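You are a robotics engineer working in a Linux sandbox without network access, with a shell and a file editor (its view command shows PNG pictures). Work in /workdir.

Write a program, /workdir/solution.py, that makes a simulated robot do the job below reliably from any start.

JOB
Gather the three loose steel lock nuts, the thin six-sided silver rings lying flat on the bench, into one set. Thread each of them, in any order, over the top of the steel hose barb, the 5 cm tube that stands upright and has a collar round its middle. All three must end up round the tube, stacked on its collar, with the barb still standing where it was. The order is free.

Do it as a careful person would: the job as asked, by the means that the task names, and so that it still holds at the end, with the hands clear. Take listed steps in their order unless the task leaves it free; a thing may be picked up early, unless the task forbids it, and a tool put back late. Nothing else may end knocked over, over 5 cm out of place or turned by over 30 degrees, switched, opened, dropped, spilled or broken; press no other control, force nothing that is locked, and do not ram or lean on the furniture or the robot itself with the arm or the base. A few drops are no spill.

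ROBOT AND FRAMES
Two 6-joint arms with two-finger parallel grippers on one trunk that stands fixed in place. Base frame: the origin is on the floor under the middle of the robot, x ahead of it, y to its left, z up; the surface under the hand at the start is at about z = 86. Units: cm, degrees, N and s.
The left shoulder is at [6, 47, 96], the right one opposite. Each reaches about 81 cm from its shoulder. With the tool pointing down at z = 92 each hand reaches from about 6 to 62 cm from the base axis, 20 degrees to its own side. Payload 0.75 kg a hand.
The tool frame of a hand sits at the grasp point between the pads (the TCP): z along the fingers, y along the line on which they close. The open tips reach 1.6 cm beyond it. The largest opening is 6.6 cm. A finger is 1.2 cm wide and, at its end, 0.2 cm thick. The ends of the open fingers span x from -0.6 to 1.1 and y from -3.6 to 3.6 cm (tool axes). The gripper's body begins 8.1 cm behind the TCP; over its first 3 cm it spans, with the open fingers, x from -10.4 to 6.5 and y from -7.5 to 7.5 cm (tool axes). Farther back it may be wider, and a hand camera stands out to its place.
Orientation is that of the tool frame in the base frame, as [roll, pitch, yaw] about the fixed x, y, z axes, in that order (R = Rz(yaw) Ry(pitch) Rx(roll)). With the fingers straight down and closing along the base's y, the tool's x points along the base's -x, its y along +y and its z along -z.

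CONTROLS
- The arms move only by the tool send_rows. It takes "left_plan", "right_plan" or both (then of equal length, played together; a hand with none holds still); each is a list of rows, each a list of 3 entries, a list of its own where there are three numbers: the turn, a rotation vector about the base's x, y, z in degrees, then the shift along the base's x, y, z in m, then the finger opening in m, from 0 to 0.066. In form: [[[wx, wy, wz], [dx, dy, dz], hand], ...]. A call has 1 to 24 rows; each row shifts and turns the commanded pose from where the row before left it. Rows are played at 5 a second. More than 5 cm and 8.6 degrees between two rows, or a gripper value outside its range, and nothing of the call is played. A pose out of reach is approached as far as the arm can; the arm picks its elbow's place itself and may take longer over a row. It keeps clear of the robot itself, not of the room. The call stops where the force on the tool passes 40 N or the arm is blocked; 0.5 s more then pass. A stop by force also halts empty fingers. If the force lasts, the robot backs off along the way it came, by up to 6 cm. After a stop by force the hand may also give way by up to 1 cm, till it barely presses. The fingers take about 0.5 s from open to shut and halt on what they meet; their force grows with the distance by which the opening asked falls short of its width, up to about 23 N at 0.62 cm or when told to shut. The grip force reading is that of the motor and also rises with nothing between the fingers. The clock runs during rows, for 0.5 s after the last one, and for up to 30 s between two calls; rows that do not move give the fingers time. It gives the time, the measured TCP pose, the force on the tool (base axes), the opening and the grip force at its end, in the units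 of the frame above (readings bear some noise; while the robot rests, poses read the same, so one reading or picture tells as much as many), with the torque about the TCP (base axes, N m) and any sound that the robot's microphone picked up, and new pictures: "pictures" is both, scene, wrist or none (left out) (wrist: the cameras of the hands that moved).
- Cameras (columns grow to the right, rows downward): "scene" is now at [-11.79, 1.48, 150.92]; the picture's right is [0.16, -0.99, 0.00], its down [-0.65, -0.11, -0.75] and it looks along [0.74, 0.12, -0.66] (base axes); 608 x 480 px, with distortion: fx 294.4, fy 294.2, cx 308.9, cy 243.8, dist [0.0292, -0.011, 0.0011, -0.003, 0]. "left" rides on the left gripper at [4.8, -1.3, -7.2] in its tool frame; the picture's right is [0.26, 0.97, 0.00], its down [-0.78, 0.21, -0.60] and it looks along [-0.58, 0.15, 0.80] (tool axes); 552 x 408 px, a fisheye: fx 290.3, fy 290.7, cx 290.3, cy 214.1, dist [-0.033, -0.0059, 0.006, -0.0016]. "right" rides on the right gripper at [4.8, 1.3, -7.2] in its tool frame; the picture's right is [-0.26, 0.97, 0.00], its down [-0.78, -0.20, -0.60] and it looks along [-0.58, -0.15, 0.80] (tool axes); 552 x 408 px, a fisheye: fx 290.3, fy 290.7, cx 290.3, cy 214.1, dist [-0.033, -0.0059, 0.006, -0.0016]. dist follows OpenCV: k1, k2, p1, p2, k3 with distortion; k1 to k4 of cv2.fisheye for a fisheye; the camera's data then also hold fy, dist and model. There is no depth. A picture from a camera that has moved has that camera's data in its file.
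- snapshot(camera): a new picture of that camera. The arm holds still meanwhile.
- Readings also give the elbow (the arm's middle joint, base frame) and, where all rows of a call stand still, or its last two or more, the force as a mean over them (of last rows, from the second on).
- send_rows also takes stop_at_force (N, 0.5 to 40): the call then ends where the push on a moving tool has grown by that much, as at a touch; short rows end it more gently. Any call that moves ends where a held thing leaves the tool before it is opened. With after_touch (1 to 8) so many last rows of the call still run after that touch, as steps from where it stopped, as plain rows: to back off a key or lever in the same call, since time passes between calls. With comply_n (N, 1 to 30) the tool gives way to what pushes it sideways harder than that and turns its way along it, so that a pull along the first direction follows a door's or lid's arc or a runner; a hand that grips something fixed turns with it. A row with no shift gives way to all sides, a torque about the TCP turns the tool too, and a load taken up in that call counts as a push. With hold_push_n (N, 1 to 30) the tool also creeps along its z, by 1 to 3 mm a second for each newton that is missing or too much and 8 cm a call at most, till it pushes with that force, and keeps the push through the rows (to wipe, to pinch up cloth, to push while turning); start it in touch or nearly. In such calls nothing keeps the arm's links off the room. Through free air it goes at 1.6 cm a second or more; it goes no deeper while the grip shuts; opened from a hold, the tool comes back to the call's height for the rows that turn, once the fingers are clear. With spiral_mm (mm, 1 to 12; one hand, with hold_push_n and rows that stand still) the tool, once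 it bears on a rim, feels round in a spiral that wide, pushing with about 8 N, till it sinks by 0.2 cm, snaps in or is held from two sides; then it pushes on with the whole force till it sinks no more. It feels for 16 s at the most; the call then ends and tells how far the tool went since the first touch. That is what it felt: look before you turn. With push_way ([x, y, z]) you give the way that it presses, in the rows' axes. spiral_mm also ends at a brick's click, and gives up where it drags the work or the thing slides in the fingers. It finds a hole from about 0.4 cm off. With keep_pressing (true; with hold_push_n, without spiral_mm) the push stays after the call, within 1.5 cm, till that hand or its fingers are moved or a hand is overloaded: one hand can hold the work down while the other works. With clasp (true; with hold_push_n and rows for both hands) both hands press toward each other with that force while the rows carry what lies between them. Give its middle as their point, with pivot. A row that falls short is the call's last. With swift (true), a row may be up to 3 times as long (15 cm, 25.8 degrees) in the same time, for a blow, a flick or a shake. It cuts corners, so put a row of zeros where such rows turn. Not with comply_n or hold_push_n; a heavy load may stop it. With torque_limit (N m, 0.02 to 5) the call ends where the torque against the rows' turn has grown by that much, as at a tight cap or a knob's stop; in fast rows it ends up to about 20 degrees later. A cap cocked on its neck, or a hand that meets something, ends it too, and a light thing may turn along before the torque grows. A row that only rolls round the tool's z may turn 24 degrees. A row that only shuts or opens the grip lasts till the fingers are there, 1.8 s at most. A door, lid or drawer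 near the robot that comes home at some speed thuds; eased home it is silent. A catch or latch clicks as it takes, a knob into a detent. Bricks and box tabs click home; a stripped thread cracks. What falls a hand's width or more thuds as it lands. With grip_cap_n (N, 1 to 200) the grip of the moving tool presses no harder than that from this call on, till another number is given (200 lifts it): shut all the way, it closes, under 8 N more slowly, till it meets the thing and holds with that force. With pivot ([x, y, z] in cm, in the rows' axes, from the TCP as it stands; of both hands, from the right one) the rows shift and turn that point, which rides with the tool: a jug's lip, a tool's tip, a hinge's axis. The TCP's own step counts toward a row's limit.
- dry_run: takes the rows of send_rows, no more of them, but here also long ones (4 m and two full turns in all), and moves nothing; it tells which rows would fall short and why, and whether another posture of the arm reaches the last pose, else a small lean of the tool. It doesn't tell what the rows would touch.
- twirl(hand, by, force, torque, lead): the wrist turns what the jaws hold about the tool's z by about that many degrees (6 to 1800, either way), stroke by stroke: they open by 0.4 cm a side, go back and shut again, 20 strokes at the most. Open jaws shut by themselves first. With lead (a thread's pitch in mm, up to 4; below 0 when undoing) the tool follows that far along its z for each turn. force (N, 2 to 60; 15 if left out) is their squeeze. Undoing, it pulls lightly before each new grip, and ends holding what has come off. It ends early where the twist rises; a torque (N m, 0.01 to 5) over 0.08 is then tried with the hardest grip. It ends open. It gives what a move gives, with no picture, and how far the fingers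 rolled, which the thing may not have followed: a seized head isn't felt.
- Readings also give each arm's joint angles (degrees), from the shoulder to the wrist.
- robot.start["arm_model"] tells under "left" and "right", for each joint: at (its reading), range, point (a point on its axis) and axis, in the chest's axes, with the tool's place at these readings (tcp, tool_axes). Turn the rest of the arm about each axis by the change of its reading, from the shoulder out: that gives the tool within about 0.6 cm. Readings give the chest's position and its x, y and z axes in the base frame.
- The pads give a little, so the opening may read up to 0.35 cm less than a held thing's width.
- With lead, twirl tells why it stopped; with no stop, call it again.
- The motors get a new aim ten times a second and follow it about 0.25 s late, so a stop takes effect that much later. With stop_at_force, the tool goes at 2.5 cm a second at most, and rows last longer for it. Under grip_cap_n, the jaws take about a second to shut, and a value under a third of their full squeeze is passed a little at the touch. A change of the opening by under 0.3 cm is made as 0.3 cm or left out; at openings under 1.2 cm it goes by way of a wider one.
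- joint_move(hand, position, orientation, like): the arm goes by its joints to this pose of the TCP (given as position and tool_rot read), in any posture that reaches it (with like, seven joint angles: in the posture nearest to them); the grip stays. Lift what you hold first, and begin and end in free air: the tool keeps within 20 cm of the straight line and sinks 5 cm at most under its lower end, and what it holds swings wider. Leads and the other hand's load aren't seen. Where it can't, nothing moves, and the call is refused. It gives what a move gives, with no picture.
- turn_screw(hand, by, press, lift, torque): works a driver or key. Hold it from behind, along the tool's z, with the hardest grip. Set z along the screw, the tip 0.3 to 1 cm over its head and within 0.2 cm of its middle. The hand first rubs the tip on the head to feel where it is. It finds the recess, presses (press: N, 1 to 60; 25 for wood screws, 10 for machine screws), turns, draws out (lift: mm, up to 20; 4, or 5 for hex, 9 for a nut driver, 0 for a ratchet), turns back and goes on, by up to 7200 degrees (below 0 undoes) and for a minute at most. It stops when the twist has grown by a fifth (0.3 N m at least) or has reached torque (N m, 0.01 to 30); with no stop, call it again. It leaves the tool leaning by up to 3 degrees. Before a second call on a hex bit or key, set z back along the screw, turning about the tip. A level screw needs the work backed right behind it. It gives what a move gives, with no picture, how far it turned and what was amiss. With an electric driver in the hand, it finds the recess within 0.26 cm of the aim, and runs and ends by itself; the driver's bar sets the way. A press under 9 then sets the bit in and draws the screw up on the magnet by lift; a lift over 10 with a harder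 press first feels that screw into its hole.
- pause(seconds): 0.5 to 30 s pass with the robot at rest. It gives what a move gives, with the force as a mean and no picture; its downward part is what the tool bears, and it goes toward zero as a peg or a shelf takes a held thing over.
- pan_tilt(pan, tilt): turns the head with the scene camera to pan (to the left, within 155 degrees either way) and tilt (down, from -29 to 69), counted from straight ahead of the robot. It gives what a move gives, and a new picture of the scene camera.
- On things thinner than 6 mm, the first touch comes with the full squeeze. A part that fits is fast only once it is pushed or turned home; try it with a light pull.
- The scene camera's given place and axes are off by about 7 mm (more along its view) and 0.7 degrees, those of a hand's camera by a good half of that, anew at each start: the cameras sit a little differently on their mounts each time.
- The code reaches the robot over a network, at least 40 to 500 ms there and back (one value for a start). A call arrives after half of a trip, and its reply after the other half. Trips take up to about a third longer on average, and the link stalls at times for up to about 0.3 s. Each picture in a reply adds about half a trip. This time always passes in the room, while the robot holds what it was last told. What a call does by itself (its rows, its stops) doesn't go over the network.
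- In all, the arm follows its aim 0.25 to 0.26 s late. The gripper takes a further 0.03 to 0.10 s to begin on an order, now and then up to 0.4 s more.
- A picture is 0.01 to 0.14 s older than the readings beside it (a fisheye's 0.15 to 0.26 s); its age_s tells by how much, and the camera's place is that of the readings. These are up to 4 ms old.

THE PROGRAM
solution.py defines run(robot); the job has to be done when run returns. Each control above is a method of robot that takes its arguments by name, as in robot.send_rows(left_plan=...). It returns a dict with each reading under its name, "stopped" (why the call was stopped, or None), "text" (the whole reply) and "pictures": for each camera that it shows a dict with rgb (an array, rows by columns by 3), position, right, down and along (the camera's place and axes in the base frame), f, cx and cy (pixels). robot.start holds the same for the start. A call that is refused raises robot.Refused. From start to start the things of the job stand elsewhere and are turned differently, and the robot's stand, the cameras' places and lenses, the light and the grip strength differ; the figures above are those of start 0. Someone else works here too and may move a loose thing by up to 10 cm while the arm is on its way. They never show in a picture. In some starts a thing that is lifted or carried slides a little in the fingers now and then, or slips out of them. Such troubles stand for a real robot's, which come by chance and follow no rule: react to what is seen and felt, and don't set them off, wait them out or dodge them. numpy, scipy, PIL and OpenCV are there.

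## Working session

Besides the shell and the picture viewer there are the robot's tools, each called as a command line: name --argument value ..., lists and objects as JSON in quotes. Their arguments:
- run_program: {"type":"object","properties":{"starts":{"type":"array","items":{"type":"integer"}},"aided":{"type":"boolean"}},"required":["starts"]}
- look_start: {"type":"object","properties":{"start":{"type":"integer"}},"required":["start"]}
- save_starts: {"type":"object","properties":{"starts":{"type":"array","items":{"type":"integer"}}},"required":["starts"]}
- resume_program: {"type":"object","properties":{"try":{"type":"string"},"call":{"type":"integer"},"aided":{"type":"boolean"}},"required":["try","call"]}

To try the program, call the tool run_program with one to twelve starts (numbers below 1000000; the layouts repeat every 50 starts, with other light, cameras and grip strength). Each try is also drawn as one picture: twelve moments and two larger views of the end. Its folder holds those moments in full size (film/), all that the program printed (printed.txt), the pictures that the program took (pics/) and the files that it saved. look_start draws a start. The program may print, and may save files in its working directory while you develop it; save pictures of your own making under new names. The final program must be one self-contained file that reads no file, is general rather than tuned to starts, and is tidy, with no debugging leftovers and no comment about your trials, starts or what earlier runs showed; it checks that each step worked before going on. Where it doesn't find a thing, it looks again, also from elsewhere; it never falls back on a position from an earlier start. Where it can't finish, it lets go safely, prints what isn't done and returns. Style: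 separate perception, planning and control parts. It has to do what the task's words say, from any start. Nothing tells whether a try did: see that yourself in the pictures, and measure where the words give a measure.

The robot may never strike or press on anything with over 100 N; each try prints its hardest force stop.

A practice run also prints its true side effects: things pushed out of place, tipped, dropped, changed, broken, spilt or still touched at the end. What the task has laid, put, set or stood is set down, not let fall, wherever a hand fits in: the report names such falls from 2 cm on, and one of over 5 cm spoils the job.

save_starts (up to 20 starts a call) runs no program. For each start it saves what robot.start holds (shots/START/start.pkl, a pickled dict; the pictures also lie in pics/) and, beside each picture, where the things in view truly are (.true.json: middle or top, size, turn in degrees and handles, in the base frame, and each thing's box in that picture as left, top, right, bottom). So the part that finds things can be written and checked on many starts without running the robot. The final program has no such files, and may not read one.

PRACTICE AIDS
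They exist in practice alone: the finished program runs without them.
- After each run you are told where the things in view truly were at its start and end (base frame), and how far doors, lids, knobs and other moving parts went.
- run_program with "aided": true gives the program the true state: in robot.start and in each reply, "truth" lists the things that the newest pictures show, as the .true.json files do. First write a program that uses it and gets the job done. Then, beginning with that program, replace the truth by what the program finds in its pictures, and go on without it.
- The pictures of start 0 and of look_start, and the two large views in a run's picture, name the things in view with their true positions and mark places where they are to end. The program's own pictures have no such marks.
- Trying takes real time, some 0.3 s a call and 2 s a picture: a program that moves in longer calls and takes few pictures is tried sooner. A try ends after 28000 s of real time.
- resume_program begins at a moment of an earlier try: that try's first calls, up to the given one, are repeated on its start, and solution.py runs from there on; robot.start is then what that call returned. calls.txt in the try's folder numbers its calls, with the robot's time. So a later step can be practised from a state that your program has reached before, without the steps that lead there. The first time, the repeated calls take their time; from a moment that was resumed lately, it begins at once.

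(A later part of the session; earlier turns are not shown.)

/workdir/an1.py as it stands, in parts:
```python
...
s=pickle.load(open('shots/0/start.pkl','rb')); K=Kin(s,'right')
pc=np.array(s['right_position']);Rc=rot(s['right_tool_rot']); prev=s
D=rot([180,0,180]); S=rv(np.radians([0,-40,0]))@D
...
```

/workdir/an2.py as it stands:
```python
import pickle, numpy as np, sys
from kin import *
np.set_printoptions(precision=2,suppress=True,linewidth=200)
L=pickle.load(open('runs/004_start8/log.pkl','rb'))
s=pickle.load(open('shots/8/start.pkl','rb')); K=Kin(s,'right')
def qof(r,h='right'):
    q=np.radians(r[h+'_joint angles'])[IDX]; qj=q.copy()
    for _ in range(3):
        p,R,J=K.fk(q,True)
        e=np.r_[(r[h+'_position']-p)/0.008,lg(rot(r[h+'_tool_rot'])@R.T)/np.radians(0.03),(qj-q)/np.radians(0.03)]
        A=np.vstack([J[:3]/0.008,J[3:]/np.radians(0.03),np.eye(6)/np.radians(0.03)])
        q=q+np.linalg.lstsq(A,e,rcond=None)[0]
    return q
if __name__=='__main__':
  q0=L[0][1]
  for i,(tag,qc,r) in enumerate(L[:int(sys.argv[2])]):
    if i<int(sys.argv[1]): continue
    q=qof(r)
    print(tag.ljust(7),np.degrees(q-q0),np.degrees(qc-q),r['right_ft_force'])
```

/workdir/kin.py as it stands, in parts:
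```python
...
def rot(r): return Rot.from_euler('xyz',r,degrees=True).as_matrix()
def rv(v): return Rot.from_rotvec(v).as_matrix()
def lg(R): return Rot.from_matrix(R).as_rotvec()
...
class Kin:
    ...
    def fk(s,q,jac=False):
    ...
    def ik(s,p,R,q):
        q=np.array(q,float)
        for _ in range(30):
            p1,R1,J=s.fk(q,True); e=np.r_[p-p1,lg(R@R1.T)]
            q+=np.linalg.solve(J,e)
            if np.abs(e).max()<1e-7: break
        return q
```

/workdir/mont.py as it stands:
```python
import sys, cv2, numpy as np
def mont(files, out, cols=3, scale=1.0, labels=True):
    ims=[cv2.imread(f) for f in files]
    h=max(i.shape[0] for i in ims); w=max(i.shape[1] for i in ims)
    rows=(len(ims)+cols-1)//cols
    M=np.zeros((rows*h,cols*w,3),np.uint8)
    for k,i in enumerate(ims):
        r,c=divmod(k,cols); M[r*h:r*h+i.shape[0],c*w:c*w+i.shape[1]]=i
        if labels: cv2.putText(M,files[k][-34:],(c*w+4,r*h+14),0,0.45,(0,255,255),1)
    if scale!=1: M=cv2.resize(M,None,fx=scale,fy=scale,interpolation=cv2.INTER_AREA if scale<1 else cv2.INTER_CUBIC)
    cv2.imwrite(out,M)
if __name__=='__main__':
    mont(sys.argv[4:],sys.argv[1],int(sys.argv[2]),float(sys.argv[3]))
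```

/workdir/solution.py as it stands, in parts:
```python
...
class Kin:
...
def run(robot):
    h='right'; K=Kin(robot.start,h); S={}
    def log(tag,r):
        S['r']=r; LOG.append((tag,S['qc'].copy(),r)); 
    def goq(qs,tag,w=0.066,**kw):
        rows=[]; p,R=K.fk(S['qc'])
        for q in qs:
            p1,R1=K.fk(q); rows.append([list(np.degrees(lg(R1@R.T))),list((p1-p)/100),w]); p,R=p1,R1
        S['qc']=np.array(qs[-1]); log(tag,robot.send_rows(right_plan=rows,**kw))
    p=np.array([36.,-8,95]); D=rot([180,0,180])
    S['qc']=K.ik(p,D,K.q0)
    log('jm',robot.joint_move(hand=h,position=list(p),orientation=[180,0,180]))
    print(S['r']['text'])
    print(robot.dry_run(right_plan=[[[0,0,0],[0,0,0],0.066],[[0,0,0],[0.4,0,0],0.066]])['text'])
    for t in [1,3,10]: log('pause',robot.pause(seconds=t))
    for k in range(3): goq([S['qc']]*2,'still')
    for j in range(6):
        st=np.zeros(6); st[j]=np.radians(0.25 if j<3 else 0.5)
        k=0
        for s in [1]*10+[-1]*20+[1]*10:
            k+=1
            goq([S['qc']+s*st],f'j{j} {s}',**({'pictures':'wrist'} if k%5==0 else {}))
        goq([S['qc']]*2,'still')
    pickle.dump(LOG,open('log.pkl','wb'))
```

```bash
cd /workdir; python3 an2.py 130 260 | cut -c1-90
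```

```text
j3 1    [ 0.02  0.79  0.11  0.32 -0.02  0.15] [-0.02 -0.79 -0.11  0.18  0.02 -0.15] [6.1, 
j3 1    [-0.    0.77  0.15  0.68 -0.    0.21] [ 0.   -0.77 -0.15  0.32  0.   -0.21] [-3.0,
j3 1    [ 0.01  0.8   0.13  1.36 -0.03  0.21] [-0.01 -0.8  -0.13  0.14  0.03 -0.21] [-3.0,
j3 1    [-0.01  0.78  0.13  1.86 -0.01  0.21] [ 0.01 -0.78 -0.13  0.14  0.01 -0.21] [-3.8,
j3 1    [ 0.01  0.8   0.13  2.24 -0.02  0.19] [-0.01 -0.8  -0.13  0.26  0.02 -0.19] [-2.9,
j3 1    [0.03 0.82 0.12 2.68 0.   0.22] [-0.03 -0.82 -0.12  0.32 -0.   -0.22] [-1.1, -1.4,
j3 1    [0.01 0.79 0.12 3.3  0.07 0.22] [-0.01 -0.79 -0.12  0.2  -0.07 -0.22] [1.3, 0.3, 1
j3 1    [0.02 0.82 0.14 3.68 0.06 0.2 ] [-0.02 -0.82 -0.14  0.32 -0.06 -0.2 ] [0.5, -1.9, 
j3 1    [0.03 0.83 0.12 4.26 0.08 0.22] [-0.03 -0.83 -0.12  0.24 -0.08 -0.22] [-3.9, -4.8,
j3 1    [0.05 0.81 0.15 4.67 0.07 0.2 ] [-0.05 -0.81 -0.15  0.33 -0.07 -0.2 ] [-4.6, -7.7,
j3 -1   [0.07 0.84 0.12 4.65 0.1  0.22] [-0.07 -0.84 -0.12 -0.15 -0.1  -0.22] [-3.2, -4.0,
j3 -1   [0.03 0.86 0.1  4.14 0.09 0.23] [-0.03 -0.86 -0.1  -0.14 -0.09 -0.23] [-4.3, -4.8,
j3 -1   [0.03 0.86 0.1  3.58 0.09 0.22] [-0.03 -0.86 -0.1  -0.08 -0.09 -0.22] [-0.3, -0.8,
j3 -1   [0.02 0.86 0.13 3.08 0.1  0.24] [-0.02 -0.86 -0.13 -0.08 -0.1  -0.24] [1.1, 0.0, 1
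j3 -1   [0.05 0.85 0.11 2.47 0.11 0.05] [-0.05 -0.85 -0.11  0.03 -0.11 -0.05] [0.7, 1.3, 2
j3 -1   [ 0.05  0.86  0.15  2.15 -0.17  0.02] [-0.05 -0.86 -0.15 -0.15  0.17 -0.02] [1.8, 
j3 -1   [0.05 0.89 0.12 1.63 0.07 0.06] [-0.05 -0.89 -0.12 -0.13 -0.07 -0.06] [-2.7, -3.8,
j3 -1   [0.01 0.88 0.13 1.11 0.08 0.03] [-0.01 -0.88 -0.13 -0.11 -0.08 -0.03] [-3.9, -4.0,
j3 -1   [-0.01  0.9   0.13  0.57  0.06  0.01] [ 0.01 -0.9  -0.13 -0.07 -0.06 -0.01] [-2.9,
j3 -1   [0.01 0.92 0.1  0.07 0.05 0.01] [-0.01 -0.92 -0.1  -0.07 -0.05 -0.01] [-3.2, -5.0,
j3 -1   [ 0.02  0.92  0.13 -0.42  0.04  0.05] [-0.02 -0.92 -0.13 -0.08 -0.04 -0.05] [0.6, 
j3 -1   [ 0.02  0.89  0.14 -0.95  0.09  0.05] [-0.02 -0.89 -0.14 -0.05 -0.09 -0.05] [-2.5,
j3 -1   [ 0.01  0.9   0.43 -1.23 -0.35  0.03] [-0.01 -0.9  -0.43 -0.27  0.35 -0.03] [7.2, 
j3 -1   [-0.01  0.92  0.41 -1.75 -0.04  0.06] [ 0.01 -0.92 -0.41 -0.25  0.04 -0.06] [-6.3,
j3 -1   [-0.01  0.91  0.38 -2.02 -0.06  0.03] [ 0.01 -0.91 -0.38 -0.48  0.06 -0.03] [-2.6,
j3 -1   [-0.03  0.9   0.39 -2.51 -0.05  0.07] [ 0.03 -0.9  -0.39 -0.49  0.05 -0.07] [-5.3,
j3 -1   [-0.05  0.91  0.38 -3.03 -0.06  0.05] [ 0.05 -0.91 -0.38 -0.47  0.06 -0.05] [-1.0,
j3 -1   [-0.04  0.9   0.41 -3.53 -0.11  0.06] [ 0.04 -0.9  -0.41 -0.47  0.11 -0.06] [-1.6,
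j3 -1   [-0.05  0.94  0.34 -4.46 -0.09 -0.01] [ 0.05 -0.94 -0.34 -0.04  0.09  0.01] [-5.9,
j3 -1   [-0.02  0.93  0.31 -4.74  0.08  0.03] [ 0.02 -0.93 -0.31 -0.26 -0.08 -0.03] [-7.6,
j3 1    [-0.03  0.93  0.3  -4.73  0.2   0.03] [ 0.03 -0.93 -0.3   0.23 -0.2  -0.03] [-8.8,
j3 1    [-0.03  0.96  0.21 -4.06  0.22  0.01] [ 0.03 -0.96 -0.21  0.06 -0.22 -0.01] [-8.1,
j3 1    [ 0.    0.94  0.22 -3.75  0.   -0.  ] [-0.   -0.94 -0.22  0.25 -0.    0.  ] [1.7, 
j3 1    [-0.01  0.95  0.22 -3.06 -0.    0.03] [ 0.01 -0.95 -0.22  0.06  0.   -0.03] [0.5, 
j3 1    [-0.01  0.93  0.25 -2.44  0.01  0.02] [ 0.01 -0.93 -0.25 -0.06 -0.01 -0.02] [-5.0,
j3 1    [ 0.05  0.94  0.23 -2.43  0.12  0.04] [-0.05 -0.94 -0.23  0.43 -0.12 -0.04] [-3.9,
j3 1    [ 0.11  0.96  0.22 -1.73  0.07  0.01] [-0.11 -0.96 -0.22  0.23 -0.07 -0.01] [1.0, 
j3 1    [ 0.05  0.98  0.19 -1.06  0.05 -0.07] [-0.05 -0.98 -0.19  0.06 -0.05  0.07] [2.6, 
j3 1    [ 0.02  0.97  0.23 -0.41 -0.01 -0.25] [-0.02 -0.97 -0.23 -0.09  0.01  0.25] [1.6, 
j3 1    [ 0.02  0.96  0.24 -0.36 -0.   -0.25] [-0.02 -0.96 -0.24  0.36  0.    0.25] [0.5, 
still   [ 0.02  0.98  0.24 -0.36 -0.01 -0.25] [-0.02 -0.98 -0.24  0.36  0.01  0.25] [0.1, 
j4 1    [ 0.01  1.    0.22  0.08  0.09 -0.1 ] [-0.01 -1.   -0.22 -0.08  0.41  0.1 ] [3.9, 
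j4 1    [ 0.02  0.98  0.28 -0.    0.54 -0.09] [-0.02 -0.98 -0.28  0.    0.46  0.09] [3.9, 
j4 1    [ 0.    0.98  0.3  -0.04  1.07 -0.09] [-0.   -0.98 -0.3   0.04  0.43  0.09] [4.6, 
j4 1    [ 0.02  1.01  0.28  0.08  1.66 -0.1 ] [-0.02 -1.01 -0.28 -0.08  0.34  0.1 ] [-1.0,
j4 1    [ 0.01  0.99  0.32  0.07  2.06 -0.11] [-0.01 -0.99 -0.32 -0.07  0.44  0.11] [2.1, 
j4 1    [ 0.01  0.97  0.38 -0.02  2.56 -0.11] [-0.01 -0.97 -0.38  0.02  0.44  0.11] [3.5, 
j4 1    [ 0.02  0.99  0.38 -0.06  2.96 -0.11] [-0.02 -0.99 -0.38  0.06  0.54  0.11] [4.5, 
j4 1    [ 0.01  0.94  0.44  0.07  3.61 -0.09] [-0.01 -0.94 -0.44 -0.07  0.39  0.09] [0.3, 
j4 1    [ 0.    0.95  0.44  0.06  3.98 -0.1 ] [-0.   -0.95 -0.44 -0.06  0.52  0.1 ] [1.0, 
j4 1    [ 0.03  0.97  0.42 -0.02  4.5  -0.09] [-0.03 -0.97 -0.42  0.02  0.5   0.09] [2.4, 
j4 -1   [ 0.05  0.95  0.44 -0.04  4.41 -0.08] [-0.05 -0.95 -0.44  0.04  0.09  0.08] [2.6, 
j4 -1   [ 0.05  0.98  0.46 -0.06  4.09 -0.07] [-0.05 -0.98 -0.46  0.06 -0.09  0.07] [-0.1,
j4 -1   [ 0.04  0.98  0.43 -0.04  3.88 -0.07] [-0.04 -0.98 -0.43  0.04 -0.38  0.07] [-5.4,
j4 -1   [ 0.06  0.99  0.44  0.02  2.99 -0.1 ] [-0.06 -0.99 -0.44 -0.02  0.01  0.1 ] [2.6, 
j4 -1   [ 0.02  0.97  0.43  0.02  2.68 -0.11] [-0.02 -0.97 -0.43 -0.02 -0.18  0.11] [-0.1,
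j4 -1   [ 0.03  0.97  0.41  0.02  2.56 -0.1 ] [-0.03 -0.97 -0.41 -0.02 -0.56  0.1 ] [-8.3,
j4 -1   [ 0.05  0.98  0.38  0.04  1.73 -0.09] [-0.05 -0.98 -0.38 -0.04 -0.23  0.09] [-3.7,
j4 -1   [ 0.06  1.    0.36  0.06  1.38 -0.08] [-0.06 -1.   -0.36 -0.06 -0.38  0.08] [-1.8,
j4 -1   [ 0.05  1.02  0.3   0.07  1.04 -0.08] [-0.05 -1.02 -0.3  -0.07 -0.54  0.08] [-8.0,
j4 -1   [ 0.02  1.01  0.3   0.13  0.27 -0.1 ] [-0.02 -1.01 -0.3  -0.13 -0.27  0.1 ] [0.1, 
j4 -1   [ 0.03  0.99  0.33  0.09 -0.21 -0.08] [-0.03 -0.99 -0.33 -0.09 -0.29  0.08] [-0.5,
j4 -1   [ 0.04  0.97  0.36  0.07 -0.6  -0.08] [-0.04 -0.97 -0.36 -0.07 -0.4   0.08] [-3.3,
j4 -1   [ 0.06  0.99  0.32  0.06 -0.91 -0.06] [-0.06 -0.99 -0.32 -0.06 -0.59  0.06] [-7.2,
j4 -1   [ 0.04  1.01  0.3   0.12 -1.75 -0.08] [-0.04 -1.01 -0.3  -0.12 -0.25  0.08] [-2.6,
j4 -1   [ 0.04  1.01  0.24  0.15 -2.24 -0.08] [-0.04 -1.01 -0.24 -0.15 -0.26  0.08] [0.4, 
j4 -1   [ 0.02  1.01  0.3   0.16 -2.66 -0.09] [-0.02 -1.01 -0.3  -0.16 -0.34  0.09] [-0.8,
j4 -1   [ 0.03  1.02  0.24  0.12 -2.65 -0.09] [-0.03 -1.02 -0.24 -0.12 -0.85  0.09] [-8.1,
j4 -1   [ 0.02  1.    0.21  0.14 -3.35 -0.1 ] [-0.02 -1.   -0.21 -0.14 -0.65  0.1 ] [-8.9,
j4 -1   [ 0.04  1.01  0.18  0.19 -4.1  -0.1 ] [-0.04 -1.01 -0.18 -0.19 -0.4   0.1 ] [-3.3,
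j4 -1   [ 0.02  1.04  0.15  0.15 -4.65 -0.12] [-0.02 -1.04 -0.15 -0.15 -0.35  0.12] [-1.9,
j4 1    [ 0.01  1.03  0.17  0.17 -4.73 -0.12] [-0.01 -1.03 -0.17 -0.17  0.23  0.12] [-1.2,
j4 1    [ 0.03  1.04  0.19  0.09 -4.32 -0.1 ] [-0.03 -1.04 -0.19 -0.09  0.32  0.1 ] [2.3, 
j4 1    [ 0.03  1.07  0.17  0.04 -4.04 -0.09] [-0.03 -1.07 -0.17 -0.04  0.54  0.09] [3.9, 
j4 1    [ 0.03  1.05  0.21  0.2  -3.33 -0.1 ] [-0.03 -1.05 -0.21 -0.2   0.33  0.1 ] [0.8, 
j4 1    [-0.01  1.06  0.2   0.05 -2.62 -0.1 ] [ 0.01 -1.06 -0.2  -0.05  0.12  0.1 ] [-2.9,
j4 1    [ 0.01  1.03  0.22 -0.04 -2.19 -0.08] [-0.01 -1.03 -0.22  0.04  0.19  0.08] [-3.3,
j4 1    [ 0.04  1.07  0.21 -0.07 -1.89 -0.11] [-0.04 -1.07 -0.21  0.07  0.39  0.11] [2.4, 
j4 1    [ 0.06  1.08  0.23  0.07 -1.22 -0.06] [-0.06 -1.08 -0.23 -0.07  0.22  0.06] [0.0, 
j4 1    [ 0.01  1.07  0.21  0.06 -0.84 -0.09] [-0.01 -1.07 -0.21 -0.06  0.34  0.09] [2.1, 
j4 1    [ 0.04  1.05  0.3  -0.04 -0.51 -0.07] [-0.04 -1.05 -0.3   0.04  0.51  0.07] [2.3, 
still   [ 0.04  1.05  0.3  -0.04 -0.45 -0.06] [-0.04 -1.05 -0.3   0.04  0.45  0.06] [3.6, 
j5 1    [ 0.03  1.05  0.32 -0.   -0.42  0.22] [-0.03 -1.05 -0.32  0.    0.42  0.28] [4.9, 
j5 1    [ 0.01  1.07  0.3   0.04 -0.29  0.61] [-0.01 -1.07 -0.3  -0.04  0.29  0.39] [-2.2,
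j5 1    [ 0.    1.06  0.3   0.06 -0.11  1.41] [-0.   -1.06 -0.3  -0.06  0.11  0.09] [-3.6,
j5 1    [0.02 1.06 0.32 0.05 0.1  1.71] [-0.02 -1.06 -0.32 -0.05 -0.1   0.29] [-8.6, -11.4
j5 1    [-0.01  1.05  0.3   0.06 -0.33  2.15] [ 0.01 -1.05 -0.3  -0.06  0.33  0.35] [5.3, 
j5 1    [ 0.01  1.04  0.29  0.09 -0.03  2.55] [-0.01 -1.04 -0.29 -0.09  0.03  0.45] [-3.2,
j5 1    [0.01 1.07 0.22 0.07 0.19 3.31] [-0.01 -1.07 -0.22 -0.07 -0.19  0.19] [-4.7, -6.7,
j5 1    [0.   1.06 0.21 0.1  0.17 3.3 ] [-0.   -1.06 -0.21 -0.1  -0.17  0.7 ] [-6.5, -8.6,
j5 1    [-0.02  1.05  0.2  -0.13  0.19  4.31] [ 0.02 -1.05 -0.2   0.13 -0.19  0.19] [-0.8,
j5 1    [-0.02  1.06  0.19  0.1  -0.01  4.44] [ 0.02 -1.06 -0.19 -0.1   0.01  0.56] [4.3, 
j5 -1   [-0.02  1.06  0.2   0.1  -0.01  4.44] [ 0.02 -1.06 -0.2  -0.1   0.01  0.06] [-1.7,
j5 -1   [-0.02  1.06  0.2   0.1  -0.01  4.04] [ 0.02 -1.06 -0.2  -0.1   0.01 -0.04] [-0.8,
j5 -1   [-0.04  1.05  0.21  0.13 -0.    3.63] [ 0.04 -1.05 -0.21 -0.13  0.   -0.13] [-2.1,
j5 -1   [-0.04  1.05  0.21  0.13 -0.    3.23] [ 0.04 -1.05 -0.21 -0.13  0.   -0.23] [-1.4,
j5 -1   [-0.04  1.05  0.21  0.13 -0.    2.83] [ 0.04 -1.05 -0.21 -0.13  0.   -0.33] [-1.9,
j5 -1   [-0.04  1.07  0.21  0.12 -0.01  2.13] [ 0.04 -1.07 -0.21 -0.12  0.01 -0.13] [-2.4,
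j5 -1   [-0.06  1.07  0.21  0.15  0.01  1.62] [ 0.06 -1.07 -0.21 -0.15 -0.01 -0.12] [-1.5,
j5 -1   [-0.06  1.07  0.21  0.14  0.01  1.22] [ 0.06 -1.07 -0.21 -0.14 -0.01 -0.22] [-1.9,
j5 -1   [-0.06  1.07  0.21  0.14  0.01  0.82] [ 0.06 -1.07 -0.21 -0.14 -0.01 -0.32] [-2.3,
j5 -1   [-0.04  1.08  0.22 -0.03  0.01  0.44] [ 0.04 -1.08 -0.22  0.03 -0.01 -0.44] [-3.7,
j5 -1   [-0.03  1.08  0.2  -0.04  0.07 -0.35] [ 0.03 -1.08 -0.2   0.04 -0.07 -0.15] [-4.0,
j5 -1   [-0.03  1.1   0.18 -0.02  0.34 -0.75] [ 0.03 -1.1  -0.18  0.02 -0.34 -0.25] [-9.0,
j5 -1   [-0.02  1.11  0.27 -0.02  0.03 -1.2 ] [ 0.02 -1.11 -0.27  0.02 -0.03 -0.3 ] [-6.8,
j5 -1   [-0.01  1.12  0.23 -0.03 -0.05 -1.5 ] [ 0.01 -1.12 -0.23  0.03  0.05 -0.5 ] [3.2, 
j5 -1   [-0.04  1.1   0.23  0.18  0.16 -2.37] [ 0.04 -1.1  -0.23 -0.18 -0.16 -0.13] [1.4, 
j5 -1   [-0.03  1.11  0.24 -0.06  0.17 -2.55] [ 0.03 -1.11 -0.24  0.06 -0.17 -0.45] [-6.2,
j5 -1   [-0.02  1.11  0.21  0.17  0.16 -3.57] [ 0.02 -1.11 -0.21 -0.17 -0.16  0.07] [2.8, 
j5 -1   [-0.04  1.11  0.19 -0.04  0.13 -3.76] [ 0.04 -1.11 -0.19  0.04 -0.13 -0.24] [-6.4,
j5 -1   [-0.04  1.11  0.2   0.16  0.1  -4.27] [ 0.04 -1.11 -0.2  -0.16 -0.1  -0.23] [2.5, 
j5 -1   [-0.03  1.1   0.21 -0.06  0.08 -4.5 ] [ 0.03 -1.1  -0.21  0.06 -0.08 -0.5 ] [-2.4,
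j5 1    [-0.02  1.1   0.2  -0.06  0.08 -4.5 ] [ 0.02 -1.1  -0.2   0.06 -0.08 -0.  ] [-2.8,
j5 1    [-0.02  1.08  0.2  -0.05  0.15 -4.2 ] [ 0.02 -1.08 -0.2   0.05 -0.15  0.2 ] [-7.1,
j5 1    [-0.03  1.12  0.15  0.19 -0.01 -4.07] [ 0.03 -1.12 -0.15 -0.19  0.01  0.57] [5.0, 
j5 1    [-0.01  1.08  0.22 -0.04 -0.02 -2.99] [ 0.01 -1.08 -0.22  0.04  0.02 -0.01] [6.1, 
j5 1    [-0.02  1.07  0.23 -0.04  0.1  -2.8 ] [ 0.02 -1.07 -0.23  0.04 -0.1   0.3 ] [-2.7,
j5 1    [-0.02  1.1   0.21 -0.03  0.26 -2.3 ] [ 0.02 -1.1  -0.21  0.03 -0.26  0.3 ] [-2.3,
j5 1    [-0.01  1.09  0.21  0.   -0.12 -1.69] [ 0.01 -1.09 -0.21 -0.    0.12  0.19] [1.8, 
j5 1    [-0.    1.09  0.22  0.01 -0.12 -1.29] [ 0.   -1.09 -0.22 -0.01  0.12  0.29] [3.0, 
j5 1    [-0.02  1.09  0.22  0.08 -0.   -0.86] [ 0.02 -1.09 -0.22 -0.08  0.    0.36] [-2.8,
j5 1    [-0.02  1.09  0.21  0.04  0.15 -0.5 ] [ 0.02 -1.09 -0.21 -0.04 -0.15  0.5 ] [-7.3,
still   [-0.02  1.11  0.17  0.04  0.18 -0.5 ] [ 0.02 -1.11 -0.17 -0.04 -0.18  0.5 ] [-4.7,
```

```bash
cd /workdir; P=runs/004_start8/pics; ls $P | head -20; python3 mont.py v/a.png 2 1.2 $(ls $P/*_right.png | sed -n '2p;12p')
```

```text
000_left.json
000_left.png
000_right.json
000_right.png
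000_scene.json
000_scene.png
016_right.json
016_right.png
022_right.json
022_right.png
028_right.json
028_right.png
033_right.json
033_right.png
039_right.json
039_right.png
045_right.json
045_right.png
051_right.json
051_right.png
```

View /workdir/v/a.png

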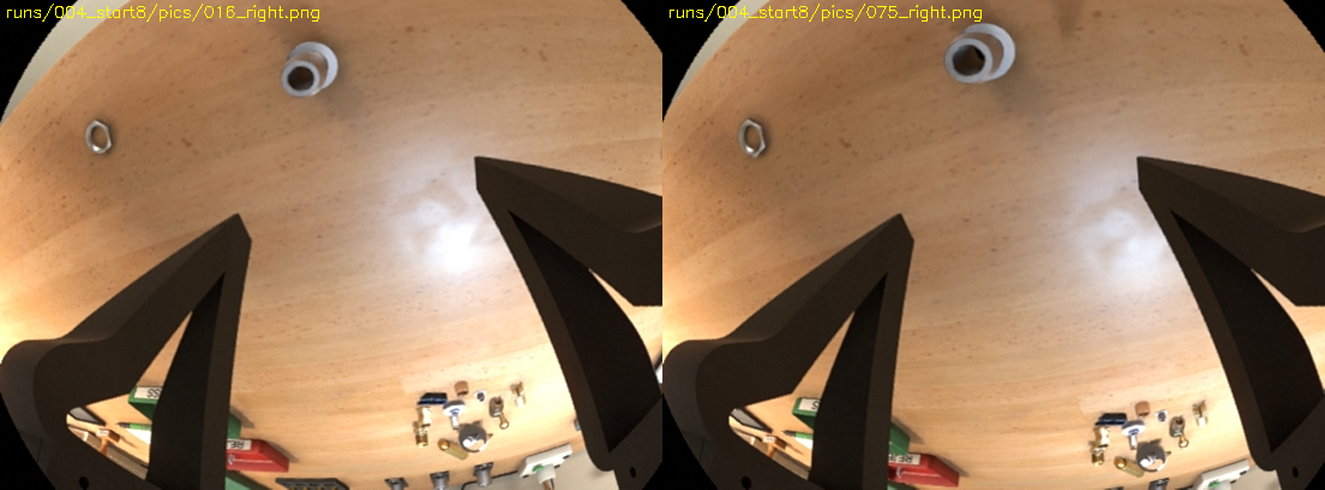

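```bash
cd /workdir; cat > cam.py <<'E'
import numpy as np, cv2
from kin import *
class Cam:
    def __init__(s,p):
        s.rgb=p['rgb']; s.t=np.array(p['position'],float)
        s.R=Rot.from_matrix(np.array([p['right'],p['down'],p['along']]).T).as_matrix()
        s.f=np.array([p['f'],p['fy']]); s.c=np.array([p['cx'],p['cy']]); s.k=np.array(p['dist'])
    def pix(s,X):
        r=np.hypot(X[...,0],X[...,1])+1e-12; th=np.arctan2(r,X[...,2]); t2=th*th;k=s.k
        d=th*(1+t2*(k[0]+t2*(k[1]+t2*(k[2]+t2*k[3]))))
        return X[...,:2]*(d/r)[...,None]*s.f+s.c
    def proj(s,X,R=None,t=None):
        if R is None: R,t=s.R,s.t
        return s.pix((np.asarray(X,float)-t)@R)
    def rayc(s,uv):
        m=(np.asarray(uv,float)-s.c)/s.f; d=np.hypot(m[...,0],m[...,1])+1e-12; th=d.copy();k=s.k
        for _ in range(8):
            t2=th*th; th=d/(1+t2*(k[0]+t2*(k[1]+t2*(k[2]+t2*k[3]))))
        return np.concatenate([m*(np.sin(th)/d)[...,None],np.cos(th)[...,None]],-1)
    def hit(s,uv,z,R=None,t=None):
        if R is None: R,t=s.R,s.t
        d=s.rayc(uv)@R.T
        return t+d*((z-t[2])/d[...,2])[...,None]
def ortho(c,ctr,half,res,z=86.,img=None):
    n=int(round(half/res)); g=np.arange(-n,n+1)*res
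    X,Y=np.meshgrid(g+ctr[0],g+ctr[1]); uv=c.proj(np.dstack([X,Y,np.full_like(X,z)])).astype(np.float32)
    return cv2.remap(c.rgb if img is None else img,uv[...,0],uv[...,1],cv2.INTER_LINEAR),uv
def texture(c):
    g=c.rgb.astype(np.float32).mean(2); b=cv2.GaussianBlur(g,(0,0),1.5)
    ok=(b>0.4*np.percentile(b,70))&(b<245)
    ok=cv2.erode(ok.astype(np.uint8),np.ones((11,11),np.uint8),borderValue=0)
    l=np.log(g+10); t=cv2.GaussianBlur(l,(0,0),0.7)-cv2.GaussianBlur(l,(0,0),2.5)
    return np.clip(t,-.04,.04),ok
def match(a,b,search=10,res=0.05,half=11,P=16,step=20):
    ctr=(a.t[:2]+b.t[:2])/2+[3,0]
    out=[]; ims=[]
    for c in (a,b):
        if not hasattr(c,'tex'): c.tex=texture(c)
        t,uv=ortho(c,ctr,half,res,img=c.tex[0]); ok,_=ortho(c,ctr,half,res,img=c.tex[1]); ims.append((t,ok))
    (A,oa),(B,ob)=ims; n=A.shape[0]; m=P+search; pa=[];pb=[]
    for i in range(m,n-m,step):
        for j in range(m,n-m,step):
            if oa[i-P:i+P+1,j-P:j+P+1].min()==0 or ob[i-P:i+P+1,j-P:j+P+1].min()==0: continue
            S=cv2.matchTemplate(B[i-m:i+m+1,j-m:j+m+1],A[i-P:i+P+1,j-P:j+P+1],cv2.TM_CCOEFF_NORMED)
            _,v,_,(x,y)=cv2.minMaxLoc(S)
            if v<0.45 or min(x,y)==0 or max(x,y)==2*search: continue
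            w=S[y-1:y+2,x-1:x+2]; g=np.array([w[1,2]-w[1,0],w[2,1]-w[0,1]])/2
            hxy=(w[2,2]+w[0,0]-w[0,2]-w[2,0])/4
            H=np.array([[w[1,2]+w[1,0]-2*w[1,1],hxy],[hxy,w[2,1]+w[0,1]-2*w[1,1]]])
            if np.linalg.eigvalsh(H).max()>-0.01: continue
            d=-np.linalg.solve(H,g)
            p=np.array([j,i])-(n-1)/2
            pa.append(np.r_[ctr+p*res,86]); pb.append(np.r_[ctr+(p+[x-search,y-search]+d)*res,86])
    if not pa: return np.zeros((0,2)),np.zeros((0,2))
    return a.proj(np.array(pa)),b.proj(np.array(pb))
E
cat > an3.py <<'E'
import pickle, numpy as np, sys
from cam import *
from scipy.optimize import least_squares
np.set_printoptions(precision=2,suppress=True,linewidth=200)
L=pickle.load(open(sys.argv[1]+'/log.pkl','rb'))
V=[(l[0],l[-1],Cam(l[-1]['pictures']['right'])) for l in L if l[-1].get('pictures') and 'right' in l[-1]['pictures']]
V=V[:int(sys.argv[2])]
C=[v[2] for v in V]; N=len(C)
R0=[c.R.copy() for c in C]; t0=[c.t.copy() for c in C]
pairs=[(i,i+1) for i in range(N-1)]+[(0,i) for i in range(2,N)]
x=np.zeros((N,6))
for it in range(3):
    M=[(i,j)+match(C[i],C[j],search=12 if it==0 else 4) for i,j in pairs]
    M=[m for m in M if len(m[2])>15]
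    rays=[C[m[0]].rayc(m[2]) for m in M]
    def pose(x,i): return rv(np.radians(x[i,3:]))@R0[i], t0[i]+x[i,:3]
    def res(x):
        x=x.reshape(N,6); P=[pose(x,i) for i in range(N)]; o=[]
        for (i,j,ua,ub),ra in zip(M,rays):
            d=ra@P[i][0].T; X=P[i][1]+d*((86-P[i][1][2])/d[:,2])[:,None]
            o.append((C[j].proj(X,*P[j])-ub).ravel())
        return np.concatenate(o+[x[:,:3].ravel()*0.3,x[:,3:].ravel()*0.03])
    from scipy.sparse import lil_matrix
    nr=sum(2*len(m[2]) for m in M)
    x=x.ravel()
    for k in range(6):
        r=res(x); w=np.ones(len(r)); e=np.hypot(r[:nr:2],r[1:nr:2]); w[:nr]=np.repeat(1/np.sqrt(1+(e/0.4)**2),2)
        # block jacobian
        H=np.zeros((6*N,6*N)); g=np.zeros(6*N); X=x.reshape(N,6); o=0
        for (i,j,ua,ub),ra in zip(M,rays):
            def f(z):
                Ri,ti=rv(np.radians(z[3:6]))@R0[i],t0[i]+z[:3]; Rj,tj=rv(np.radians(z[9:]))@R0[j],t0[j]+z[6:9]
                d=ra@Ri.T; return (C[j].proj(ti+d*((86-ti[2])/d[:,2])[:,None],Rj,tj)-ub).ravel()
            z=np.r_[X[i],X[j]]; r0=f(z); ww=w[o:o+len(r0)]; o+=len(r0)
            J=np.array([(f(z+1e-4*e_)-r0)/1e-4 for e_ in np.eye(12)]).T*ww[:,None]
            ix=np.r_[6*i:6*i+6,6*j:6*j+6]; H[np.ix_(ix,ix)]+=J.T@J; g[ix]+=J.T@(r0*ww)
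        W=np.tile([.3,.3,.3,.03,.03,.03],N)**2
        # mean offsets are weakly held, differences more strongly
        Cn=np.kron(np.eye(N)-1/N,np.diag([2,2,2,.1,.1,.1])**2)
        x=x-np.linalg.solve(H+np.diag(W)*0.1+Cn,g+W*0.1*x+Cn@x)
    x=x.reshape(N,6)
    for i in range(N): C[i].R,C[i].t=pose(x,i)
    print('matches',np.mean([len(m[2]) for m in M]),'med err',np.median(e))
for i,(tag,r,c) in enumerate(V):
    p=np.array(r['right_position']); tip=p+rot(r['right_tool_rot'])[:,2]*1.6
    tt=c.t+c.R@R0[i].T@(tip-t0[i])
    print(tag[-20:].ljust(20),p,x[i],'tip err mm',(tt-tip)*10)
E
time python3 an3.py runs/004_start8 48
```

```text
matches 181.1505376344086 med err 0.12104777097134525
matches 187.08602150537635 med err 0.11261711406497439
matches 187.03225806451613 med err 0.1122646183193213
j0 1                 [35.2  -7.54 94.33] [ 0.07 -0.04 -0.5  -0.72 -2.76 -1.6 ] tip err mm [ 4.59 -2.93 -2.37]
j0 1                 [34.32 -6.99 94.31] [-0.02  0.03 -0.51 -0.64 -2.83 -1.51] tip err mm [ 3.82 -2.02 -2.42]
j0 -1                [34.91 -7.42 94.23] [-0.07  0.07 -0.53 -0.67 -2.8  -1.41] tip err mm [ 3.31 -1.54 -2.67]
j0 -1                [35.76 -8.05 94.2 ] [-0.04  0.03 -0.48 -0.75 -2.78 -1.43] tip err mm [ 3.44 -2.08 -2.21]
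j0 -1                [36.71 -8.77 94.19] [-0.1   0.06 -0.49 -0.81 -2.79 -1.32] tip err mm [ 2.93 -1.82 -2.2 ]
j0 -1                [37.5  -9.4  94.13] [-0.02 -0.   -0.47 -0.87 -2.78 -1.4 ] tip err mm [ 3.68 -2.56 -2.09]
j0 1                 [36.87 -8.89 94.14] [ 0.05 -0.07 -0.5  -0.84 -2.79 -1.54] tip err mm [ 4.38 -3.34 -2.37]
j0 1                 [36.08 -8.24 94.12] [ 0.05 -0.05 -0.5  -0.73 -2.83 -1.53] tip err mm [ 4.39 -2.95 -2.32]
j1 1                 [35.9  -8.22 93.5 ] [ 0.   -0.02 -0.51 -0.8  -2.84 -1.46] tip err mm [ 3.98 -2.66 -2.4 ]
j1 1                 [35.85 -8.27 92.39] [ 0.01 -0.03 -0.37 -0.51 -3.12 -1.39] tip err mm [ 4.42 -2.28 -0.95]
j1 -1                [35.87 -8.24 92.44] [-0.01 -0.04 -0.57 -0.84 -2.88 -1.39] tip err mm [ 3.9  -2.86 -2.98]
j1 -1                [35.92 -8.23 92.58] [-0.   -0.03 -0.56 -0.8  -2.9  -1.4 ] tip err mm [ 3.99 -2.75 -2.87]
j1 -1                [35.91 -8.08 93.68] [-0.02 -0.03 -0.76 -1.16 -2.64 -1.43] tip err mm [ 3.42 -3.35 -4.98]
j1 -1                [35.88 -8.16 94.53] [ 0.02 -0.02 -0.62 -0.86 -2.81 -1.48] tip err mm [ 4.16 -2.78 -3.46]
j1 1                 [35.98 -8.05 94.76] [-0.01  0.02 -0.46 -0.77 -2.77 -1.5 ] tip err mm [ 3.74 -2.34 -1.95]
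j1 1                 [35.98 -8.09 94.69] [-0.01  0.   -0.47 -0.78 -2.75 -1.51] tip err mm [ 3.68 -2.49 -2.04]
j2 1                 [35.71 -8.43 93.99] [-0.   -0.02 -0.51 -0.74 -2.83 -1.46] tip err mm [ 3.89 -2.64 -2.48]
j2 1                 [35.27 -8.93 93.02] [ 0.   -0.02 -0.51 -0.78 -2.88 -1.38] tip err mm [ 4.04 -2.61 -2.43]
j2 -1                [35.48 -8.7  93.44] [ 0.01 -0.03 -0.53 -0.71 -2.87 -1.41] tip err mm [ 4.09 -2.57 -2.69]
j2 -1                [35.84 -8.2  94.11] [ 0.    0.   -0.51 -0.76 -2.78 -1.47] tip err mm [ 3.89 -2.44 -2.49]
j2 -1                [36.04 -7.94 94.51] [ 0.    0.01 -0.48 -0.77 -2.78 -1.5 ] tip err mm [ 3.89 -2.43 -2.13]
j2 -1                [36.42 -7.44 95.24] [ 0.01  0.05 -0.48 -0.72 -2.75 -1.56] tip err mm [ 3.91 -2.03 -2.18]
j2 1                 [36.3  -7.52 94.96] [ 0.03  0.04 -0.43 -0.64 -2.84 -1.54] tip err mm [ 4.31 -1.97 -1.62]
j2 1                 [36.05 -7.97 94.38] [-0.02  0.06 -0.47 -0.46 -2.67 -1.49] tip err mm [ 3.46 -1.46 -2.24]
j3 1                 [35.34 -7.58 94.26] [-0.04  0.03 -0.54 -0.85 -2.8  -1.52] tip err mm [ 3.64 -2.29 -2.93]
j3 1                 [34.63 -7.08 94.29] [-0.07  0.02 -0.58 -0.98 -2.79 -1.54] tip err mm [ 3.45 -2.58 -3.45]
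j3 -1                [35.23 -7.54 94.24] [-0.04  0.01 -0.52 -0.81 -2.74 -1.53] tip err mm [ 3.47 -2.43 -2.81]
j3 -1                [35.93 -8.04 94.16] [-0.04  0.02 -0.49 -0.61 -2.64 -1.51] tip err mm [ 3.27 -2.06 -2.43]
j3 -1                [36.46 -8.55 94.03] [ 0.01  0.   -0.47 -0.6  -2.78 -1.45] tip err mm [ 3.83 -2.21 -1.96]
j3 -1                [37.2  -9.15 94.11] [ 0.09 -0.   -0.42 -0.52 -2.87 -1.41] tip err mm [ 4.6  -2.13 -1.29]
j3 1                 [36.58 -8.63 94.09] [ 0.06 -0.04 -0.46 -0.73 -2.96 -1.4 ] tip err mm [ 4.58 -2.79 -1.6 ]
j3 1                 [36.   -8.17 94.05] [ 0.   -0.02 -0.5  -0.74 -2.86 -1.48] tip err mm [ 3.98 -2.62 -2.29]
j4 1                 [35.44 -8.68 94.02] [ 0.    0.   -0.52 -0.71 -2.89 -1.47] tip err mm [ 4.04 -2.33 -2.58]
j4 1                 [34.9  -9.39 94.06] [-0.01 -0.04 -0.52 -0.76 -3.09 -1.46] tip err mm [ 4.14 -2.71 -2.42]
j4 -1                [35.28 -8.9  93.99] [-0.03 -0.07 -0.5  -0.98 -2.84 -1.46] tip err mm [ 3.64 -3.37 -2.3 ]
j4 -1                [35.81 -8.16 93.98] [-0.02 -0.04 -0.49 -0.91 -2.71 -1.48] tip err mm [ 3.53 -3.06 -2.32]
j4 -1                [36.33 -7.44 94.  ] [-0.   -0.02 -0.5  -0.9  -2.56 -1.46] tip err mm [ 3.54 -2.9  -2.5 ]
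j4 -1                [36.88 -6.74 94.06] [ 0.01  0.05 -0.46 -0.77 -2.51 -1.46] tip err mm [ 3.58 -2.07 -2.07]
j4 1                 [36.48 -7.36 93.99] [ 0.04  0.06 -0.51 -0.54 -2.75 -1.47] tip err mm [ 4.24 -1.55 -2.48]
j4 1                 [36.   -7.97 93.95] [ 0.02 -0.01 -0.51 -0.71 -2.8  -1.46] tip err mm [ 4.15 -2.45 -2.4 ]
j5 1                 [35.96 -8.02 93.95] [-0.03 -0.05 -0.5  -0.84 -2.73 -1.36] tip err mm [ 3.5  -2.97 -2.34]
j5 1                 [35.92 -8.07 94.  ] [-0.03 -0.01 -0.5  -0.81 -2.89 -1.44] tip err mm [ 3.66 -2.55 -2.23]
j5 -1                [35.92 -8.09 93.99] [-0.01 -0.02 -0.48 -0.75 -2.85 -1.46] tip err mm [ 3.76 -2.6  -2.15]
j5 -1                [35.96 -8.13 93.96] [ 0.02 -0.01 -0.52 -0.8  -2.92 -1.65] tip err mm [ 4.23 -2.77 -2.43]
j5 -1                [35.86 -8.13 93.93] [ 0.01 -0.02 -0.52 -0.86 -2.91 -1.72] tip err mm [ 4.19 -3.02 -2.43]
j5 -1                [35.95 -8.14 93.95] [ 0.03  0.02 -0.51 -0.74 -2.78 -1.54] tip err mm [ 4.21 -2.27 -2.44]
j5 1                 [35.92 -8.15 93.96] [ 0.02  0.02 -0.51 -0.66 -2.88 -1.38] tip err mm [ 4.25 -2.07 -2.42]
j5 1                 [35.9  -8.14 93.95] [ 0.03 -0.   -0.52 -0.74 -2.82 -1.28] tip err mm [ 4.32 -2.29 -2.52]
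real	1m3.162s
user	0m52.984s
sys	0m10.292s
```

```bash
cd /workdir; cat kin.py > solution.py; cat >> solution.py <<'E'
import pickle
LOG=[]
def run(robot):
    h='right'; K=Kin(robot.start,h); S={}
    def log(tag,r):
        S['r']=r; LOG.append((tag,S['qc'].copy(),r)); 
    def goq(qs,tag,w=0.066,**kw):
        rows=[]; p,R=K.fk(S['qc'])
        for q in qs:
            p1,R1=K.fk(q); rows.append([list(np.degrees(lg(R1@R.T))),list((p1-p)/100),w]); p,R=p1,R1
        S['qc']=np.array(qs[-1]); log(tag,robot.send_rows(right_plan=rows,**kw))
    p=np.array([36.,-8,99]); D=rot([180,0,180])
    S['qc']=K.ik(p,D,K.q0)
    log('jm',robot.joint_move(hand=h,position=list(p),orientation=[180,0,180]))
    log('pause',robot.pause(seconds=2))
    e=np.eye(6)*np.radians(1)
    for k in range(15): goq([S['qc']+e[0]*1e-4],'tiny')
    for k in range(15): goq([S['qc']+e[0]*0.02],'small')
    for k in range(15): goq([S['qc']+e[0]*0.25],'one')
    for k in range(15): goq([S['qc']-e[0]*0.25]*4,'one+3')
    for k in range(15): goq([S['qc']+e[0]*0.05*i for i in range(1,6)],'five')
    for k in range(8):
        goq([S['qc']-e[0]*0.25],'one'); goq([S['qc']],'still'); log('pause',robot.pause(seconds=0.5))
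    for k in range(15): goq([S['qc']+e[1]*0.05*i for i in range(1,6)],'sh five')
    for k in range(15): goq([S['qc']+e[0]*0.25],'stopf',stop_at_force=40)
    pickle.dump(LOG,open('log.pkl','wb'))
E
sed -i 's#runs/004_start8/log.pkl#'"'+sys.argv[3]+'"'/log.pkl#' an2.py; sed -i "s#^L=pickle#if __name__=='__main__': L=pickle#" an2.py; sed -i "s#r\['right_ft_force'\])#r['right_ft_force'],r['right_wrist_torque'],r['t'])#" an2.py
```

```text
(no output)
```

run_program --starts '[8]'

```text
start 8: the program ran to its end; ended at 153 s after 131 calls; force stops 0; side effects: none; picture: runs/005_start8/film.png
truly, at the start (base frame, cm): steel lock nut middle [39.0, 12.0, 86.2], turned -24.0 degrees; steel hose barb middle [31.7, -8.0, 88.6], turned 158.0 degrees; steel lock nut middle [30.6, -20.1, 86.2], turned 100.0 degrees; steel lock nut middle [30.1, 13.5, 86.2], turned 97.0 degrees; parts scale tare button middle [53.9, 26.0, 87.9], slid to -0.0 (shut 0.0, open 0.2); bronze bush middle [58.3, -4.0, 86.5], turned -90.0 degrees; blue plastic cradle middle [59.4, -6.6, 86.4], turned -113.0 degrees; threaded brass nipple middle [62.1, -7.7, 86.9], turned 178.0 degrees; white flanged bearing middle [60.9, -2.1, 86.4], turned -90.0 degrees; white plastic roller middle [62.4, -4.7, 86.5], turned -68.0 degrees; brass nozzle middle [59.8, -29.1, 87.1], turned 164.0 degrees; green tray for passed parts middle [57.5, -32.5, 87.1], turned -90.0 degrees; brass fork contact middle [62.5, 1.8, 86.6], turned -166.0 degrees; brass nozzle middle [59.8, -32.4, 87.1], turned -42.0 degrees; brass nozzle middle [65.6, -8.4, 86.7], turned -171.0 degrees; nickel pipe union middle [63.8, -0.4, 86.7], turned 173.0 degrees
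truly, at the end (base frame, cm): steel lock nut middle [39.0, 12.0, 86.2], turned -24.0 degrees; steel hose barb middle [31.7, -8.0, 88.6], turned 158.0 degrees; steel lock nut middle [30.6, -20.1, 86.2], turned 100.0 degrees; steel lock nut middle [30.1, 13.5, 86.2], turned 97.0 degrees; bronze bush middle [58.3, -4.0, 86.5], turned -90.0 degrees; parts scale tare button middle [53.9, 26.0, 87.9], slid to -0.0 (shut 0.0, open 0.2); blue plastic cradle middle [59.4, -6.6, 86.4], turned -113.0 degrees; white flanged bearing middle [60.9, -2.1, 86.4], turned -90.0 degrees; threaded brass nipple middle [62.1, -7.7, 86.9], turned 178.0 degrees; white plastic roller middle [62.4, -4.7, 86.5], turned -68.0 degrees; brass fork contact middle [62.5, 1.8, 86.6], turned -166.0 degrees; nickel pipe union middle [63.8, -0.4, 86.7], turned 173.0 degrees; threaded nickel sleeve middle [65.3, -4.8, 86.7], turned -174.0 degrees; brass nozzle middle [65.6, -8.4, 86.7], turned -171.0 degrees; parts scale middle [62.5, 31.5, 86.9], turned -90.0 degrees; steel cam spindle middle [69.5, -2.7, 87.5], turned 35.0 degrees
truly, parts that move: parts scale tare button slides from 0 (shut) to 2 (open) mm: -0 at the start, -0 to -0 on the way, -0 at the end
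```

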